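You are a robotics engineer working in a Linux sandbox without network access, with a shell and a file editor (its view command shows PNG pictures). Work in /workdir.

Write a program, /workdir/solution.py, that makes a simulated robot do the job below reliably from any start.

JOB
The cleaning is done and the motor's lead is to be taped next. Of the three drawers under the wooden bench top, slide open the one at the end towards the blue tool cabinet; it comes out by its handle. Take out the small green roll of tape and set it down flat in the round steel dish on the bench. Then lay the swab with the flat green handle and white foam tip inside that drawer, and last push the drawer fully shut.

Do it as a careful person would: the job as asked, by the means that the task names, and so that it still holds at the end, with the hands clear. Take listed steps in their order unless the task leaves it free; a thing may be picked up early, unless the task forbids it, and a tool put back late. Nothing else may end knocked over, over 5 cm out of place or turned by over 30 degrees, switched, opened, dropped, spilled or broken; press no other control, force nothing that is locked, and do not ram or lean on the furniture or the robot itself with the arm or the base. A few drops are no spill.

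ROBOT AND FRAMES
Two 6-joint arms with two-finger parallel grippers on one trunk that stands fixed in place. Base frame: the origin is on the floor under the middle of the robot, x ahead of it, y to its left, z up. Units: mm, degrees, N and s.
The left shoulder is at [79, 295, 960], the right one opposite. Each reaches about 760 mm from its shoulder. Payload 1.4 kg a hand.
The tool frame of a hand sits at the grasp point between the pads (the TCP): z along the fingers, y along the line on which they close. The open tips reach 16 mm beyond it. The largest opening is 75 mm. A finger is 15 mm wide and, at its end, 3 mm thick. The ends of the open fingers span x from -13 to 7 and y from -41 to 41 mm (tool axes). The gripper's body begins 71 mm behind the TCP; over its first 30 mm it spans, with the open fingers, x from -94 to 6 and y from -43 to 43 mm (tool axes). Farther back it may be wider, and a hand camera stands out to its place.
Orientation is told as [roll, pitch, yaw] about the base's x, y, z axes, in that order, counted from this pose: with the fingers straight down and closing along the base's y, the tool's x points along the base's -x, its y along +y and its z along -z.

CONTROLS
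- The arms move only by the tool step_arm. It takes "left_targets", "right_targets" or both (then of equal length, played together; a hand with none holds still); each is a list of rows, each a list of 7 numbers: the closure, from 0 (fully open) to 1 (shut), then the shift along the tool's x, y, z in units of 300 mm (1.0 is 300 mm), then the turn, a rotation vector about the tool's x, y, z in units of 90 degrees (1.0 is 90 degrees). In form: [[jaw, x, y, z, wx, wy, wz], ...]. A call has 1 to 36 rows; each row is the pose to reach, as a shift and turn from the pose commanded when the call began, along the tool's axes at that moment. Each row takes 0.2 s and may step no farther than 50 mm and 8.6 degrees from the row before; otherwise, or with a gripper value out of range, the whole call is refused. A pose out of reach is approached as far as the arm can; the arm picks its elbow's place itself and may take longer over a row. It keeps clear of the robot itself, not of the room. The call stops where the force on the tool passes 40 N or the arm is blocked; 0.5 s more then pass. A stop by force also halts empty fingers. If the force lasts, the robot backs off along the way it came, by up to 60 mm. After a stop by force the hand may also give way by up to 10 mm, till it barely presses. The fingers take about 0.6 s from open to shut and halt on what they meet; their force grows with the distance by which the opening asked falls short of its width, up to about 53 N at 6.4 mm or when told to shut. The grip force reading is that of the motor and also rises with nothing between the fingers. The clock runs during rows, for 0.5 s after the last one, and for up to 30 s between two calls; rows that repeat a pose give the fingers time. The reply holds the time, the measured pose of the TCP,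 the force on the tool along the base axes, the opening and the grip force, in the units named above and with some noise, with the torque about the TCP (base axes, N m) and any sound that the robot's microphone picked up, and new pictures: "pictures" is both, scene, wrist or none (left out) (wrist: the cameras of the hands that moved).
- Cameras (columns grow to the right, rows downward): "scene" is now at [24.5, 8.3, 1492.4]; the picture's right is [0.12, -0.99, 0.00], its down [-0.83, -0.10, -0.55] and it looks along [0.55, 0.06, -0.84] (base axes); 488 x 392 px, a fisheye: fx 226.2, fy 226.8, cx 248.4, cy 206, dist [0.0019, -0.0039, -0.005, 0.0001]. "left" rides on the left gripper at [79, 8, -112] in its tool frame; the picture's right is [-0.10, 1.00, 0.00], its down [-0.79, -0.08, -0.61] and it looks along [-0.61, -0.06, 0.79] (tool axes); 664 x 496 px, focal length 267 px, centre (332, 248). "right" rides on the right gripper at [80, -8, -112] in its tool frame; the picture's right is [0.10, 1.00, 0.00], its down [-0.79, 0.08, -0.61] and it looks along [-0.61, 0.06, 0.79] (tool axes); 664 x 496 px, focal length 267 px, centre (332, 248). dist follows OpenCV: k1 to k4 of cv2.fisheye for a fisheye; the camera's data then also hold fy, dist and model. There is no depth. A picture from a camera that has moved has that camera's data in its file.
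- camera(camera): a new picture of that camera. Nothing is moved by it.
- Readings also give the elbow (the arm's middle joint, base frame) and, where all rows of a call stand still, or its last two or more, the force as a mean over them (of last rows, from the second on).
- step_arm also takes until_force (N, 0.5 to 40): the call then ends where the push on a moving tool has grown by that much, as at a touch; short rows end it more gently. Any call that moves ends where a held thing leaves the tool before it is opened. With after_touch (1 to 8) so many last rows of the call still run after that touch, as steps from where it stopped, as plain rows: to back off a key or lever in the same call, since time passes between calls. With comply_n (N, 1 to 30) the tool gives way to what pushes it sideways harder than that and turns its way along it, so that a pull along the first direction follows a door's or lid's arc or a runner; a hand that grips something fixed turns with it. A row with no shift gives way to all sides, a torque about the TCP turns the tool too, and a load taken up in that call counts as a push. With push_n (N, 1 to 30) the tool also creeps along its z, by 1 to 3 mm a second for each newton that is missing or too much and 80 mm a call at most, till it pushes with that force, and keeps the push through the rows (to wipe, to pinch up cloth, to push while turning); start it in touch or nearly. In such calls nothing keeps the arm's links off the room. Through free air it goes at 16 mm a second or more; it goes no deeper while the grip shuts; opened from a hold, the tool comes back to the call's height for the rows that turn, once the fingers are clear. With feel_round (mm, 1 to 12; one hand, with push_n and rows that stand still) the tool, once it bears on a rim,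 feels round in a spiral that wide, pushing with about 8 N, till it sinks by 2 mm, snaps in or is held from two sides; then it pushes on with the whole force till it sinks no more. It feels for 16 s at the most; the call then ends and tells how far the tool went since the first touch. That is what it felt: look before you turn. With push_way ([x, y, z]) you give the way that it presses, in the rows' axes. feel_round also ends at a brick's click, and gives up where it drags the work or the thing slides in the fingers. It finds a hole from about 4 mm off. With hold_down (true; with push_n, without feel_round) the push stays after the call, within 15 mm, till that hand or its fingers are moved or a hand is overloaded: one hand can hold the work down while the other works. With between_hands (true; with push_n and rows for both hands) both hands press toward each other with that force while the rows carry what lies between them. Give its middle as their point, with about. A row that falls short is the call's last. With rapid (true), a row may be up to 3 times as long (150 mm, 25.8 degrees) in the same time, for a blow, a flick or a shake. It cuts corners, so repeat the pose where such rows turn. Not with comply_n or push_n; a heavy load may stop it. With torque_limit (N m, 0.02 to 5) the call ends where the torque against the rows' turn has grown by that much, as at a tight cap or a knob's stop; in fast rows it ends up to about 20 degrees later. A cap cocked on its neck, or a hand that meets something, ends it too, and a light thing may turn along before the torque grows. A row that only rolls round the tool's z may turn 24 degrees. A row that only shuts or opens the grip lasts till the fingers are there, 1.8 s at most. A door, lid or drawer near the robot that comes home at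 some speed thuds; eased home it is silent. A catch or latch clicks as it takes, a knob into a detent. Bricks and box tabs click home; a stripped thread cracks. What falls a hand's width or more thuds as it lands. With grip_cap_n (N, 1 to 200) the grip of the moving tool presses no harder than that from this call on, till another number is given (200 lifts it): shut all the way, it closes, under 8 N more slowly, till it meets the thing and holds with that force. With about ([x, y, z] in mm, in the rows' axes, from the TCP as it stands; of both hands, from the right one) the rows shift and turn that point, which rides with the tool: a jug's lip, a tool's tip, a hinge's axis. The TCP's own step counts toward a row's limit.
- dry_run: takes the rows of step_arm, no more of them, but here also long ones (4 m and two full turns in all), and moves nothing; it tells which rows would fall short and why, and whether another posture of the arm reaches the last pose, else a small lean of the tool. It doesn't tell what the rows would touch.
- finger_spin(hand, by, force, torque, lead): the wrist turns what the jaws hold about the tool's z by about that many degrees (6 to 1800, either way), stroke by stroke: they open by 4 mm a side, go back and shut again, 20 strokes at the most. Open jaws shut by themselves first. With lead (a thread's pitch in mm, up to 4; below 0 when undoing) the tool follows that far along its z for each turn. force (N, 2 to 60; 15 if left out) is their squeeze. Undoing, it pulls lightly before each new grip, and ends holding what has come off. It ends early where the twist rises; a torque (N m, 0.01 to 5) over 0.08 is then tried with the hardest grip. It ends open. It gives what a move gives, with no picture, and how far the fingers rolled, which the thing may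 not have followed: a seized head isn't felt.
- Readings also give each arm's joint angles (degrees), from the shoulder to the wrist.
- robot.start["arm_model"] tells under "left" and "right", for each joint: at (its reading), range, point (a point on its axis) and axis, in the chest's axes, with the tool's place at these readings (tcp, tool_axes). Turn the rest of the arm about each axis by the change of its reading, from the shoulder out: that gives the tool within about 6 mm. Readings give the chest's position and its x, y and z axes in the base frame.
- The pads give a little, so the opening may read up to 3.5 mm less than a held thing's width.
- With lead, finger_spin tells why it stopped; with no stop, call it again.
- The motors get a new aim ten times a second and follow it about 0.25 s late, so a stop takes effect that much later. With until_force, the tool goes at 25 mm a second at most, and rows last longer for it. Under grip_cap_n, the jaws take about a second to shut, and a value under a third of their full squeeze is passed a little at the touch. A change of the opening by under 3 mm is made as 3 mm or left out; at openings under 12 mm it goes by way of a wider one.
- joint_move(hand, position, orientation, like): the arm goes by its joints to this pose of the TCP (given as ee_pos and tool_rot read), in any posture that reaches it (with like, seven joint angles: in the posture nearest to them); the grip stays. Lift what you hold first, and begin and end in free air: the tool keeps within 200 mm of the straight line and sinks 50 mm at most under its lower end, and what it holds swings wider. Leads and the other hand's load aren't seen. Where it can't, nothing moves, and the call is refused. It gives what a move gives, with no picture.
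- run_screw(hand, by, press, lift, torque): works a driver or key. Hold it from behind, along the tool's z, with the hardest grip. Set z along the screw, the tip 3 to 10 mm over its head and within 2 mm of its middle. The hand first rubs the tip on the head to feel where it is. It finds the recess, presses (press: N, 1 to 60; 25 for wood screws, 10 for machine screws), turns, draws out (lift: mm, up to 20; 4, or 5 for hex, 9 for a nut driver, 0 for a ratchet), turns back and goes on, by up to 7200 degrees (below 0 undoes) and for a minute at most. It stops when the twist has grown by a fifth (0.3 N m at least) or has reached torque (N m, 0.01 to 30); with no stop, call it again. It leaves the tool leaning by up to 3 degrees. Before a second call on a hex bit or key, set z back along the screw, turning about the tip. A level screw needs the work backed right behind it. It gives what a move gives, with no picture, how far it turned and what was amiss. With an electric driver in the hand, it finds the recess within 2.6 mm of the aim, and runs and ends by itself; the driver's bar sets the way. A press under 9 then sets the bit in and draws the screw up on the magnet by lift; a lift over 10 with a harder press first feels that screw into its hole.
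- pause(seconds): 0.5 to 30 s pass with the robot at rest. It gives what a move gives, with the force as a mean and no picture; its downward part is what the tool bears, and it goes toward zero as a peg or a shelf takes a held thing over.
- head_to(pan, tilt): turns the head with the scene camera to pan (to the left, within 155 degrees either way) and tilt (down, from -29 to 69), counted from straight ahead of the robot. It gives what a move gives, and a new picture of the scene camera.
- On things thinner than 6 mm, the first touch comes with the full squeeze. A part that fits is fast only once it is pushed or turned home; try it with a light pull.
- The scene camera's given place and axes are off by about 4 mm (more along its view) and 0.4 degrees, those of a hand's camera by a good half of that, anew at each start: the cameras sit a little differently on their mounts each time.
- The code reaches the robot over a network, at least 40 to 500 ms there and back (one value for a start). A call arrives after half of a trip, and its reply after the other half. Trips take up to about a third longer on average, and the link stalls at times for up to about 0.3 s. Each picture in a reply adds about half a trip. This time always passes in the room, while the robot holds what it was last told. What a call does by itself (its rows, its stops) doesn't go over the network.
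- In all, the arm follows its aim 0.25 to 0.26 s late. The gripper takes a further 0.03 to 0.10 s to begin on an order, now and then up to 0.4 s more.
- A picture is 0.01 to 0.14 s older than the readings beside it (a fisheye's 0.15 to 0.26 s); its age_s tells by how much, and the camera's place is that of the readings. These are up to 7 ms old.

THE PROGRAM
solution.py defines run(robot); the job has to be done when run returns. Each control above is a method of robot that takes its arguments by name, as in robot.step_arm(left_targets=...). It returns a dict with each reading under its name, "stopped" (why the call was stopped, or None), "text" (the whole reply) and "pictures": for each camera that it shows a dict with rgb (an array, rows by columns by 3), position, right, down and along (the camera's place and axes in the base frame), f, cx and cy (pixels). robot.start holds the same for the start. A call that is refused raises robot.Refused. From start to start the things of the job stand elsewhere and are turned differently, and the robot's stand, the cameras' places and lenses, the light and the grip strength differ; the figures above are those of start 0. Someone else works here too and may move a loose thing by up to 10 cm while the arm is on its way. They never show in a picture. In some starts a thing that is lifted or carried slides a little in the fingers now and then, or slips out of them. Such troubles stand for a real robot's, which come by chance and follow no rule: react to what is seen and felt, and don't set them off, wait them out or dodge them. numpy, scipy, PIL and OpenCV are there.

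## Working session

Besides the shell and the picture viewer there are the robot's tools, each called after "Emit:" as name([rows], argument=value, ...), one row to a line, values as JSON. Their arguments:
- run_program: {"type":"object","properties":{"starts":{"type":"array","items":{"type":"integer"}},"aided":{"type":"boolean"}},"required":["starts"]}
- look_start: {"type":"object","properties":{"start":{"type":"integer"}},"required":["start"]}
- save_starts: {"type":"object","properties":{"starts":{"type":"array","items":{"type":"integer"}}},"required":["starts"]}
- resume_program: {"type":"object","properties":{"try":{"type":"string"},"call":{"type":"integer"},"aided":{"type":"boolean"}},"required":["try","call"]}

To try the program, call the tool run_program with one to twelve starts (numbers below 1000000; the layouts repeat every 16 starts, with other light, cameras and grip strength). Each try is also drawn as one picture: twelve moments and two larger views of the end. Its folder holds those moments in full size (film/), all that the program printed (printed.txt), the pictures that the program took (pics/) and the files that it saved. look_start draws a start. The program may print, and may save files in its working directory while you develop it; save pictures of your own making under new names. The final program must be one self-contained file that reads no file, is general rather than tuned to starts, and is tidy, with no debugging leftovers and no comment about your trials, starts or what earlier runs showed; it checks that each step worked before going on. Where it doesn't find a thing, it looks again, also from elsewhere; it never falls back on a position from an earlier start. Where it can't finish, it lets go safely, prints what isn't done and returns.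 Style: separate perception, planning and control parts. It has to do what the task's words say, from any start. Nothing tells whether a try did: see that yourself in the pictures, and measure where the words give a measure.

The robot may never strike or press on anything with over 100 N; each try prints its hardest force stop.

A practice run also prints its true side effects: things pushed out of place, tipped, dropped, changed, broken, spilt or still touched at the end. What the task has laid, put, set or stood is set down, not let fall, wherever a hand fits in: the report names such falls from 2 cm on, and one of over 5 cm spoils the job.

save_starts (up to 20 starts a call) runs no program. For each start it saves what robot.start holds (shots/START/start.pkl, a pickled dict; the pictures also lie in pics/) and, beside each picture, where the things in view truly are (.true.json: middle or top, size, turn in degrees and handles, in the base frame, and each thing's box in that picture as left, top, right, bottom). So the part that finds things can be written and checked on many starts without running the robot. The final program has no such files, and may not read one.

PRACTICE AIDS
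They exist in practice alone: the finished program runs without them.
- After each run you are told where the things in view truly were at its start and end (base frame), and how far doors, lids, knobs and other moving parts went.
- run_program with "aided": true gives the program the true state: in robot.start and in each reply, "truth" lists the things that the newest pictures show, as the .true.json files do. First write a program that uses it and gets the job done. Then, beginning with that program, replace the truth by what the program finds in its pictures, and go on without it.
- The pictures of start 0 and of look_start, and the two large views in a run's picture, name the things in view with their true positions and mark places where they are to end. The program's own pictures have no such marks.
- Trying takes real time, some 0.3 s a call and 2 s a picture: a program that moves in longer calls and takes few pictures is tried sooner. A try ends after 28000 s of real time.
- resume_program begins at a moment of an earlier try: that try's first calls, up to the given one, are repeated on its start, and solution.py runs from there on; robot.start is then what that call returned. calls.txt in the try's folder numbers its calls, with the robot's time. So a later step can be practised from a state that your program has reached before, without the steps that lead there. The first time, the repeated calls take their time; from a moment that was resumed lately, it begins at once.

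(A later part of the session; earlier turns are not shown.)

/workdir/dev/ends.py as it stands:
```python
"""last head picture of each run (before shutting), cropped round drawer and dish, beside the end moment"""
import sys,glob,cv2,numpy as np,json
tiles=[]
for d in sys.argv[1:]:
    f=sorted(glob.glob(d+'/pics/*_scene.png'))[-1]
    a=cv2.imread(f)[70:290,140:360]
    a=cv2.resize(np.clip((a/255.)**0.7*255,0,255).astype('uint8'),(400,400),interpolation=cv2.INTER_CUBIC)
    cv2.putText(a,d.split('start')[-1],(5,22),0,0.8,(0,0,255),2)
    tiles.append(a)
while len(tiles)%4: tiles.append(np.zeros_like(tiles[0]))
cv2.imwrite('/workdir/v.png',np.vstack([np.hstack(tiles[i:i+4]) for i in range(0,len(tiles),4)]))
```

View /workdir/v.png

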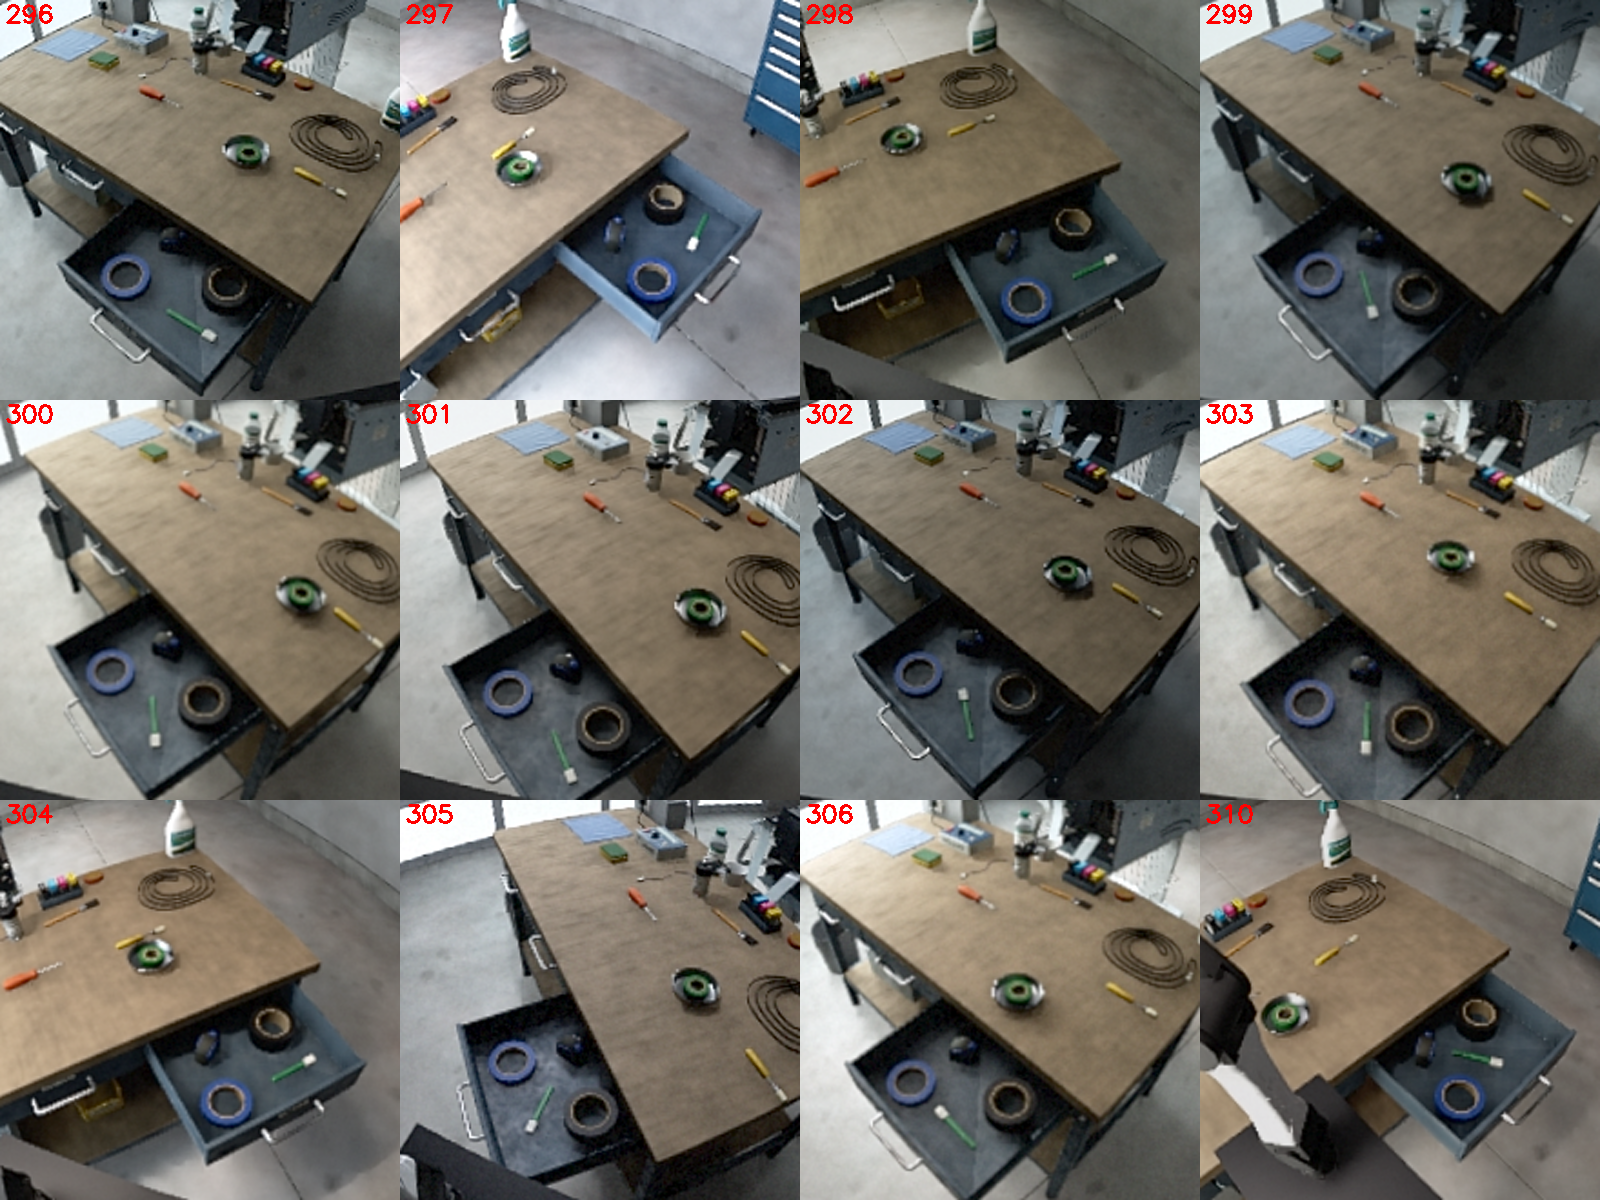

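Emit:
run_program(starts=[307,308,309,311,312,313,314,315,316,317,318,319])

```text
start 307: the program ran to its end; ended at 330 s after 131 calls; force stops 0; side effects: none; picture: runs/048_start307/film.png
truly, at the start (base frame, mm): right bench drawer middle [715.0, 147.0, 691.0], slid to 0.0 (shut 0.0, open 330.0); steel parts dish middle [651.0, 396.0, 813.0], turned -54.0 degrees; foam swab middle [430.0, 235.0, 806.0], turned 114.0 degrees; star screwdriver middle [531.0, 509.0, 813.0], turned 45.0 degrees; middle bench drawer middle [417.0, 445.0, 691.0], slid to 0.0 (shut 0.0, open 330.0); sponge middle [343.0, 767.0, 816.0]; left bench drawer middle [119.0, 743.0, 691.0], slid to 0.0 (shut 0.0, open 330.0)
truly, at the end (base frame, mm): right bench drawer middle [715.0, 147.0, 691.0], slid to -0.0 (shut 0.0, open 330.0); insulating tape middle [659.0, 395.0, 813.0], turned -131.0 degrees; steel parts dish middle [651.0, 396.0, 813.0], turned -54.0 degrees; foam swab middle [733.0, 136.0, 674.0], turned 75.0 degrees; left bench drawer middle [119.0, 743.0, 691.0], slid to 0.0 (shut 0.0, open 330.0)
truly, parts that move: right bench drawer slides from 0 (shut) to 330 (open) mm: 0 at the start, 0 to 308.2 on the way, -0 at the end; middle bench drawer slides from 0 (shut) to 330 (open) mm: 0 at the start, 0 to 0 on the way, 0 at the end; left bench drawer slides from 0 (shut) to 330 (open) mm: 0 at the start, 0 to 0 on the way, 0 at the end; volts dial turns from 0 (shut) to 240 (open) degrees: 0 at the start, 0 to 0 on the way, 0 at the end
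Done: the tape is in the dish, and the swab is in the shut drawer.

start 308: the program ran to its end; ended at 345 s after 131 calls; force stops 0; side effects: none; picture: runs/048_start308/film.png
truly, at the start (base frame, mm): right bench drawer middle [750.0, 254.0, 691.0], slid to 0.0 (shut 0.0, open 330.0); steel parts dish middle [744.0, 482.0, 813.0], turned -162.0 degrees; foam swab middle [708.0, 209.0, 806.0], turned 34.0 degrees
truly, at the end (base frame, mm): right bench drawer middle [750.0, 254.0, 691.0], slid to -0.0 (shut 0.0, open 330.0); insulating tape middle [741.0, 480.0, 813.0], turned -26.0 degrees; steel parts dish middle [744.0, 482.0, 813.0], turned -162.0 degrees
truly, parts that move: right bench drawer slides from 0 (shut) to 330 (open) mm: 0 at the start, 0 to 294.1 on the way, -0 at the end; middle bench drawer slides from 0 (shut) to 330 (open) mm: 0 at the start, 0 to 0 on the way, 0 at the end; left bench drawer slides from 0 (shut) to 330 (open) mm: 0 at the start, 0 to 0 on the way, 0 at the end
Done: the tape is in the dish, and the swab is in the shut drawer.

start 309: the program ran to its end; ended at 357 s after 125 calls; force stops 0; side effects: none; picture: runs/048_start309/film.png
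truly, at the start (base frame, mm): right bench drawer middle [607.0, -43.0, 691.0], slid to 0.0 (shut 0.0, open 330.0); steel parts dish middle [668.0, -143.0, 813.0], turned 52.0 degrees; foam swab middle [466.0, -181.0, 806.0], turned -129.0 degrees; felt oiler middle [533.0, -284.0, 807.0], turned -132.0 degrees; new belt clip middle [675.0, -414.0, 810.0], turned -135.0 degrees
truly, at the end (base frame, mm): right bench drawer middle [607.0, -43.0, 691.0], slid to -0.0 (shut 0.0, open 330.0); insulating tape middle [671.0, -145.0, 813.0], turned 35.0 degrees; steel parts dish middle [668.0, -143.0, 813.0], turned 52.0 degrees
truly, parts that move: right bench drawer slides from 0 (shut) to 330 (open) mm: 0 at the start, 0 to 303.3 on the way, -0 at the end; middle bench drawer slides from 0 (shut) to 330 (open) mm: 0 at the start, 0 to 0 on the way, 0 at the end; spray bottle trigger turns from 0 (shut) to 20 (open) degrees: -0 at the start, -0 to -0 on the way, -0 at the end
Done: the tape is in the dish, and the swab is in the shut drawer.

start 311: the program ran to its end; ended at 520 s after 188 calls; force stops 0; side effects: none; picture: runs/048_start311/film.png
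truly, at the start (base frame, mm): right bench drawer middle [821.0, 183.0, 691.0], slid to 0.0 (shut 0.0, open 330.0); steel parts dish middle [693.0, 357.0, 813.0], turned 142.0 degrees; foam swab middle [573.0, 418.0, 806.0], turned -123.0 degrees; middle bench drawer middle [523.0, 481.0, 691.0], slid to 0.0 (shut 0.0, open 330.0)
truly, at the end (base frame, mm): right bench drawer middle [821.0, 183.0, 691.0], slid to -0.0 (shut 0.0, open 330.0); insulating tape middle [700.0, 358.0, 813.0], turned 26.0 degrees; steel parts dish middle [693.0, 357.0, 813.0], turned 142.0 degrees
truly, parts that move: right bench drawer slides from 0 (shut) to 330 (open) mm: 0 at the start, 0 to 330 on the way, -0 at the end; middle bench drawer slides from 0 (shut) to 330 (open) mm: 0 at the start, 0 to 0 on the way, 0 at the end; motor pulley turns from 0 (shut) to 360 (open) degrees: -0 at the start, -0 to -0 on the way, -0 at the end; left bench drawer slides from 0 (shut) to 330 (open) mm: 0 at the start, 0 to 0 on the way, 0 at the end; tester power switch turns from -12 (shut) to 12 (open) degrees: -12 at the start, -12 to -12 on the way, -12 at the end; volts dial turns from 0 (shut) to 240 (open) degrees: 0 at the start, 0 to 0 on the way, 0 at the end
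Done: the tape is in the dish, and the swab is in the shut drawer.

start 312: the program ran to its end; ended at 519 s after 160 calls; force stops 0; side effects: none; picture: runs/048_start312/film.png
truly, at the start (base frame, mm): right bench drawer middle [678.0, -184.0, 691.0], slid to 0.0 (shut 0.0, open 330.0); steel parts dish middle [775.0, -199.0, 813.0], turned 61.0 degrees; foam swab middle [515.0, -187.0, 806.0], turned -83.0 degrees
truly, at the end (base frame, mm): right bench drawer middle [678.0, -184.0, 691.0], slid to -0.0 (shut 0.0, open 330.0); insulating tape middle [763.0, -205.0, 813.0], turned -148.0 degrees; steel parts dish middle [774.0, -200.0, 813.0], turned 61.0 degrees
truly, parts that move: right bench drawer slides from 0 (shut) to 330 (open) mm: 0 at the start, 0 to 301.7 on the way, -0 at the end; middle bench drawer slides from 0 (shut) to 330 (open) mm: 0 at the start, 0 to 0 on the way, 0 at the end
Done: the tape is in the dish, and the swab is in the shut drawer.

start 313: the program ran to its end; ended at 519 s after 206 calls; force stops 0; side effects: none; picture: runs/048_start313/film.png
truly, at the start (base frame, mm): right bench drawer middle [821.0, 41.0, 691.0], slid to 0.0 (shut 0.0, open 330.0); foam swab middle [525.0, 237.0, 806.0], turned 153.0 degrees; middle bench drawer middle [523.0, 339.0, 691.0], slid to 0.0 (shut 0.0, open 330.0)
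truly, at the end (base frame, mm): right bench drawer middle [821.0, 41.0, 691.0], slid to 0.0 (shut 0.0, open 330.0); insulating tape middle [735.0, 164.0, 813.0], turned -51.0 degrees; steel parts dish middle [726.0, 167.0, 813.0], turned 41.0 degrees; foam swab middle [851.0, -69.0, 674.0], turned 136.0 degrees
truly, parts that move: right bench drawer slides from 0 (shut) to 330 (open) mm: 0 at the start, 0 to 305.9 on the way, 0 at the end; middle bench drawer slides from 0 (shut) to 330 (open) mm: 0 at the start, 0 to 0 on the way, 0 at the end; left bench drawer slides from 0 (shut) to 330 (open) mm: 0 at the start, 0 to 0 on the way, 0 at the end
Setback: the swab is not where it was.
Done: the tape is in the dish, and the swab is in the shut drawer.

start 314: the program ran to its end; ended at 351 s after 130 calls; force stops 0; side effects: none; picture: runs/048_start314/film.png
truly, at the start (base frame, mm): right bench drawer middle [750.0, 254.0, 691.0], slid to 0.0 (shut 0.0, open 330.0); steel parts dish middle [713.0, 496.0, 813.0], turned 20.0 degrees; foam swab middle [611.0, 389.0, 806.0], turned -66.0 degrees; middle bench drawer middle [452.0, 551.0, 691.0], slid to 0.0 (shut 0.0, open 330.0)
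truly, at the end (base frame, mm): right bench drawer middle [750.0, 254.0, 691.0], slid to -0.0 (shut 0.0, open 330.0); insulating tape middle [718.0, 498.0, 813.0], turned 167.0 degrees; steel parts dish middle [714.0, 496.0, 813.0], turned 20.0 degrees; foam swab middle [773.0, 160.0, 674.0], turned -48.0 degrees
truly, parts that move: right bench drawer slides from 0 (shut) to 330 (open) mm: 0 at the start, 0 to 246.3 on the way, -0 at the end; middle bench drawer slides from 0 (shut) to 330 (open) mm: 0 at the start, 0 to 0 on the way, 0 at the end; left bench drawer slides from 0 (shut) to 330 (open) mm: 0 at the start, 0 to 0 on the way, 0 at the end
Done: the tape is in the dish, and the swab is in the shut drawer.

start 315: the program ran to its end; ended at 488 s after 172 calls; force stops 0; side effects: none; picture: runs/048_start315/film.png
truly, at the start (base frame, mm): right bench drawer middle [678.0, -114.0, 691.0], slid to 0.0 (shut 0.0, open 330.0); steel parts dish middle [690.0, -147.0, 813.0], turned -177.0 degrees; foam swab middle [627.0, -17.0, 806.0], turned -133.0 degrees; felt oiler middle [623.0, -335.0, 807.0], turned -132.0 degrees
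truly, at the end (base frame, mm): right bench drawer middle [678.0, -114.0, 691.0], slid to -0.0 (shut 0.0, open 330.0); insulating tape middle [695.0, -148.0, 813.0], turned 46.0 degrees; steel parts dish middle [692.0, -147.0, 813.0], turned -176.0 degrees
truly, parts that move: right bench drawer slides from 0 (shut) to 330 (open) mm: 0 at the start, 0 to 281.9 on the way, -0 at the end; middle bench drawer slides from 0 (shut) to 330 (open) mm: 0 at the start, 0 to 0 on the way, 0 at the end
Done: the tape is in the dish, and the swab is in the shut drawer.

start 316: the program ran to its end; ended at 331 s after 134 calls; force stops 0; side effects: none; picture: runs/048_start316/film.png
truly, at the start (base frame, mm): right bench drawer middle [678.0, -43.0, 691.0], slid to 0.0 (shut 0.0, open 330.0); steel parts dish middle [680.0, -141.0, 813.0], turned 133.0 degrees; foam swab middle [528.0, -110.0, 806.0], turned -138.0 degrees; felt oiler middle [612.0, -276.0, 807.0], turned -132.0 degrees
truly, at the end (base frame, mm): right bench drawer middle [678.0, -43.0, 691.0], slid to -0.0 (shut 0.0, open 330.0); insulating tape middle [687.0, -138.0, 813.0], turned 32.0 degrees; steel parts dish middle [680.0, -141.0, 813.0], turned 133.0 degrees
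truly, parts that move: right bench drawer slides from 0 (shut) to 330 (open) mm: 0 at the start, 0 to 301.9 on the way, -0 at the end; middle bench drawer slides from 0 (shut) to 330 (open) mm: 0 at the start, 0 to 0 on the way, 0 at the end
Done: the tape is in the dish, and the swab is in the shut drawer.

start 317: the program ran to its end; ended at 350 s after 117 calls; force stops 0; side effects: none; picture: runs/048_start317/film.png
truly, at the start (base frame, mm): right bench drawer middle [607.0, -43.0, 691.0], slid to 0.0 (shut 0.0, open 330.0); steel parts dish middle [630.0, -128.0, 813.0], turned 69.0 degrees; foam swab middle [451.0, -119.0, 806.0], turned -101.0 degrees; felt oiler middle [542.0, -275.0, 807.0], turned -132.0 degrees; new belt clip middle [675.0, -414.0, 810.0], turned -135.0 degrees
truly, at the end (base frame, mm): right bench drawer middle [607.0, -43.0, 691.0], slid to 0.0 (shut 0.0, open 330.0); insulating tape middle [629.0, -131.0, 813.0], turned 151.0 degrees; steel parts dish middle [630.0, -128.0, 813.0], turned 69.0 degrees
truly, parts that move: right bench drawer slides from 0 (shut) to 330 (open) mm: 0 at the start, 0 to 304.2 on the way, 0 at the end
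Done: the tape is in the dish, and the swab is in the shut drawer.

start 318: the program ran to its end; ended at 337 s after 127 calls; force stops 0; side effects: none; picture: runs/048_start318/film.png
truly, at the start (base frame, mm): right bench drawer middle [678.0, -113.0, 691.0], slid to 0.0 (shut 0.0, open 330.0); steel parts dish middle [714.0, -151.0, 813.0], turned -31.0 degrees; foam swab middle [540.0, -130.0, 806.0], turned 46.0 degrees; felt oiler middle [645.0, -313.0, 807.0], turned -132.0 degrees
truly, at the end (base frame, mm): right bench drawer middle [678.0, -113.0, 691.0], slid to -0.0 (shut 0.0, open 330.0); insulating tape middle [725.0, -151.0, 813.0], turned 53.0 degrees; steel parts dish middle [714.0, -151.0, 813.0], turned -31.0 degrees
truly, parts that move: right bench drawer slides from 0 (shut) to 330 (open) mm: 0 at the start, 0 to 284.8 on the way, -0 at the end
Done: the tape is in the dish, and the swab is in the shut drawer.

start 319: the program ran to its end; ended at 445 s after 166 calls; force stops 0; side effects: none; picture: runs/048_start319/film.png
truly, at the start (base frame, mm): right bench drawer middle [607.0, -114.0, 691.0], slid to 0.0 (shut 0.0, open 330.0); steel parts dish middle [758.0, -107.0, 813.0], turned 26.0 degrees; foam swab middle [548.0, -90.0, 806.0], turned -120.0 degrees; felt oiler middle [605.0, -283.0, 807.0], turned -132.0 degrees; new belt clip middle [675.0, -485.0, 810.0], turned -135.0 degrees
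truly, at the end (base frame, mm): right bench drawer middle [607.0, -114.0, 691.0], slid to -0.0 (shut 0.0, open 330.0); insulating tape middle [747.0, -112.0, 813.0], turned -31.0 degrees; steel parts dish middle [757.0, -109.0, 813.0], turned 25.0 degrees
truly, parts that move: right bench drawer slides from 0 (shut) to 330 (open) mm: 0 at the start, 0 to 304.2 on the way, -0 at the end; middle bench drawer slides from 0 (shut) to 330 (open) mm: 0 at the start, 0 to 0 on the way, 0 at the end; motor pulley turns from 0 (shut) to 360 (open) degrees: -0 at the start, -0 to -0 on the way, -0 at the end
Done: the tape is in the dish, and the swab is in the shut drawer.
```

```bash
cd /workdir; python3 dev/ends.py runs/048_start*; for d in runs/048_start*; do echo "== $d"; cat $d/printed.txt; done; python3 dev/lint.py /workdir/solution.py; md5sum solution.py
```

```text
== runs/048_start307
Done: the tape is in the dish, and the swab is in the shut drawer.
== runs/048_start308
Done: the tape is in the dish, and the swab is in the shut drawer.
== runs/048_start309
Done: the tape is in the dish, and the swab is in the shut drawer.
== runs/048_start311
Done: the tape is in the dish, and the swab is in the shut drawer.
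== runs/048_start312
Done: the tape is in the dish, and the swab is in the shut drawer.
== runs/048_start313
Setback: the swab is not where it was.
Done: the tape is in the dish, and the swab is in the shut drawer.
== runs/048_start314
Done: the tape is in the dish, and the swab is in the shut drawer.
== runs/048_start315
Done: the tape is in the dish, and the swab is in the shut drawer.
== runs/048_start316
Done: the tape is in the dish, and the swab is in the shut drawer.
== runs/048_start317
Done: the tape is in the dish, and the swab is in the shut drawer.
== runs/048_start318
Done: the tape is in the dish, and the swab is in the shut drawer.
== runs/048_start319
Done: the tape is in the dish, and the swab is in the shut drawer.
unused run
undefined []
blank runs 0 trailing 0
5731c8bdc1c32e11612c397055393e9c  solution.py
```

View /workdir/v.png

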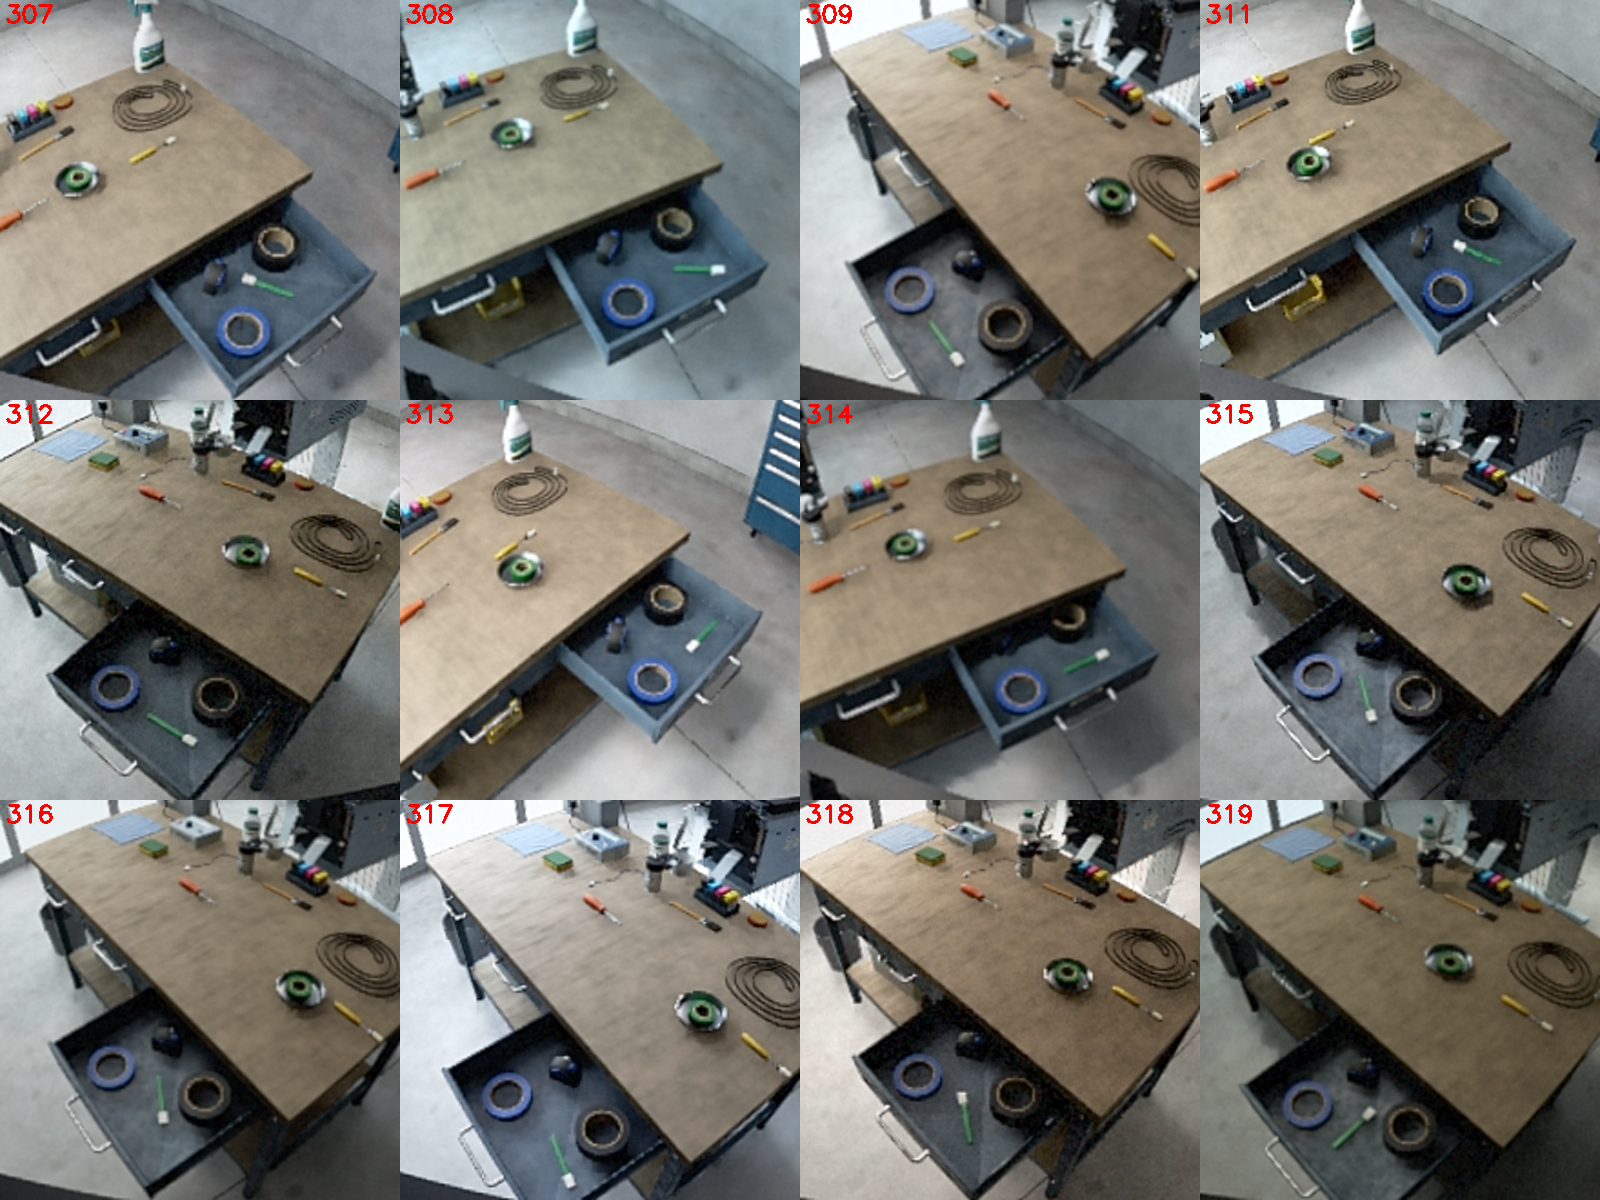

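```bash
cd /workdir; wc -l solution.py; grep -nE "^(import|from) " solution.py; echo ---; grep -nE "open\(|pickle|imwrite|imread|\.save|truth|os\.|sys\.|DEBUG|debug|TODO|trial|earlier run|start [0-9]" solution.py; echo ---; grep -nE "print\(" solution.py; echo ---; grep -nE "^# " solution.py; echo ---; sed -n 1,25p solution.py; echo ...; tail -40 solution.py; python3 -c "import ast;ast.parse(open('solution.py').read());print('ok')"
```

```text
2508 solution.py
11:from contextlib import suppress
12:from copy import copy
13:from dataclasses import dataclass, field, replace
14:from functools import cached_property
15:from itertools import product, takewhile
16:from typing import Callable
18:import cv2
19:import numpy as np
20:from scipy import ndimage, optimize
21:from scipy.spatial.transform import Rotation
---
---
2110:                print(f"Setback: {reason}.")
2508:    print(outcome)
---
23:# ======================================================================================
24:# The furniture and the things of the job
25:# ======================================================================================
26:# Bench frame: the origin lies under the middle of the shut drawer's handle, u runs along
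27:# the bench's front to the right of someone facing it, and v runs into the bench.
55:# ======================================================================================
56:# Geometry
57:# ======================================================================================
181:# ======================================================================================
182:# Robot model
183:# ======================================================================================
184:# A posture is [azimuth, shoulder, elbow, wrist pitch, wrist yaw, roll], with the same
185:# senses for both arms.
317:# ======================================================================================
318:# Perception: pictures
319:# ======================================================================================
320:# Colours are kept as logarithms, so that shade and exposure change only the first of them.
516:# ======================================================================================
517:# Perception: the bench and the cabinet, from the head's camera
518:# ======================================================================================
613:# ======================================================================================
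614:# Perception: the things and the clutter, from the head's camera
615:# ======================================================================================
616:# A thing's pose has its origin in the middle of where it is gripped. The swab's x points
617:# to its foam tip. The dish's origin is under its middle.
773:# ======================================================================================
774:# Perception: close looks, from a hand's camera
775:# ======================================================================================
776:# An outline is a set of points of a thing, their outward directions in the picture, and
777:# a rule that tells how much a pixel looks like that part of the thing. The poses found
778:# are where the hand has to be read to meet the thing, whatever the arm's own errors.
1073:# ======================================================================================
1074:# Perception: the two loose things
1075:# ======================================================================================
1124:# In awkward places the tape is gripped by its wall, and the swab from further askew.
1131:# ======================================================================================
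1132:# Planning: clearances and paths
1133:# ======================================================================================
1381:# ======================================================================================
1382:# Planning: the drawer
1383:# ======================================================================================
1452:# ======================================================================================
1453:# Planning: taking things and setting them down
1454:# ======================================================================================
1455:# The tool comes straight down on a place, with its fingers closing on a level line. A
1456:# thing keeps its angle to the tool, so it is set down at about the tilt it was taken at.
1833:# ======================================================================================
1834:# Control
1835:# ======================================================================================
1836:# The joints are soft and stick: each comes to rest short of its command, by an amount
1837:# that depends on which way it was turning. Commands therefore lead the aim.
2023:# ======================================================================================
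2024:# The job
2025:# ======================================================================================
---
"""Open the bench drawer nearest the blue cabinet, put its green tape in the steel dish,
lay the green swab in the drawer and shut it.

Parts: geometry, robot model, perception, planning, control and the job itself.
The head's camera finds the bench and the things roughly. Before each grip and each
setting down in the dish, the camera of that hand finds them exactly. Each step is
checked by sight or by feel, and planned anew if it did not work out.

Lengths are in mm and angles in degrees, in the robot's base frame unless noted.
"""
from contextlib import suppress
from copy import copy
from dataclasses import dataclass, field, replace
from functools import cached_property
from itertools import product, takewhile
from typing import Callable

import cv2
import numpy as np
from scipy import ndimage, optimize
from scipy.spatial.transform import Rotation

# ======================================================================================
# The furniture and the things of the job
# ======================================================================================
...
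        seen = Sighting(Pose(self.dish, np.eye(3)))

        def aim():
            return setting_pose(station, self.grip.hold, seen.pose.position - self.dish, seen.skew)

        self.carry(arm, hovering(station, aim()))
        self.mishaps += (station.tool,)
        for look in range(5):
            seen = self.sight_dish(arm, seen)
            if seen is None or radial_distance(seen.pose.position, self.dish) > 40.0:
                arm.back_out()
                self.follow_dish(seen)
                return False
            above = above_dish(station, aim())
            if look and radial_distance(above.position, arm.pose.position) < 6.0:
                break
            arm.reach(above, within=2.5, height_within=6.0)
        arm.way_out = [hovering(station, aim()), arm.pose]
        self.lower_and_release(arm, aim(), 14.0)
        verdict = tape_in_dish(self.hand_view(arm), arm.pose, seen)
        self.lies_badly = verdict is False
        return bool(verdict)


def run(robot):
    job = Job(robot)
    steps = [("find the drawer", job.survey, 2),
             ("open the drawer", job.open_drawer, 4),
             ("set the tape in the dish", lambda: job.bring(TAPE), 12),
             ("lay the swab in the drawer", lambda: job.bring(SWAB), 12),
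             ("shut the drawer", job.shut_drawer, 8)]
    try:
        while steps:
            job.insist(*steps[0][1:])
            steps.pop(0)
        outcome = "Done: the tape is in the dish, and the swab is in the shut drawer."
    except Setback as setback:
        outcome = f"Gave up because {setback}. Not done: {'; '.join(step[0] for step in steps)}."
    job.withdraw()
    print(outcome)
ok
```

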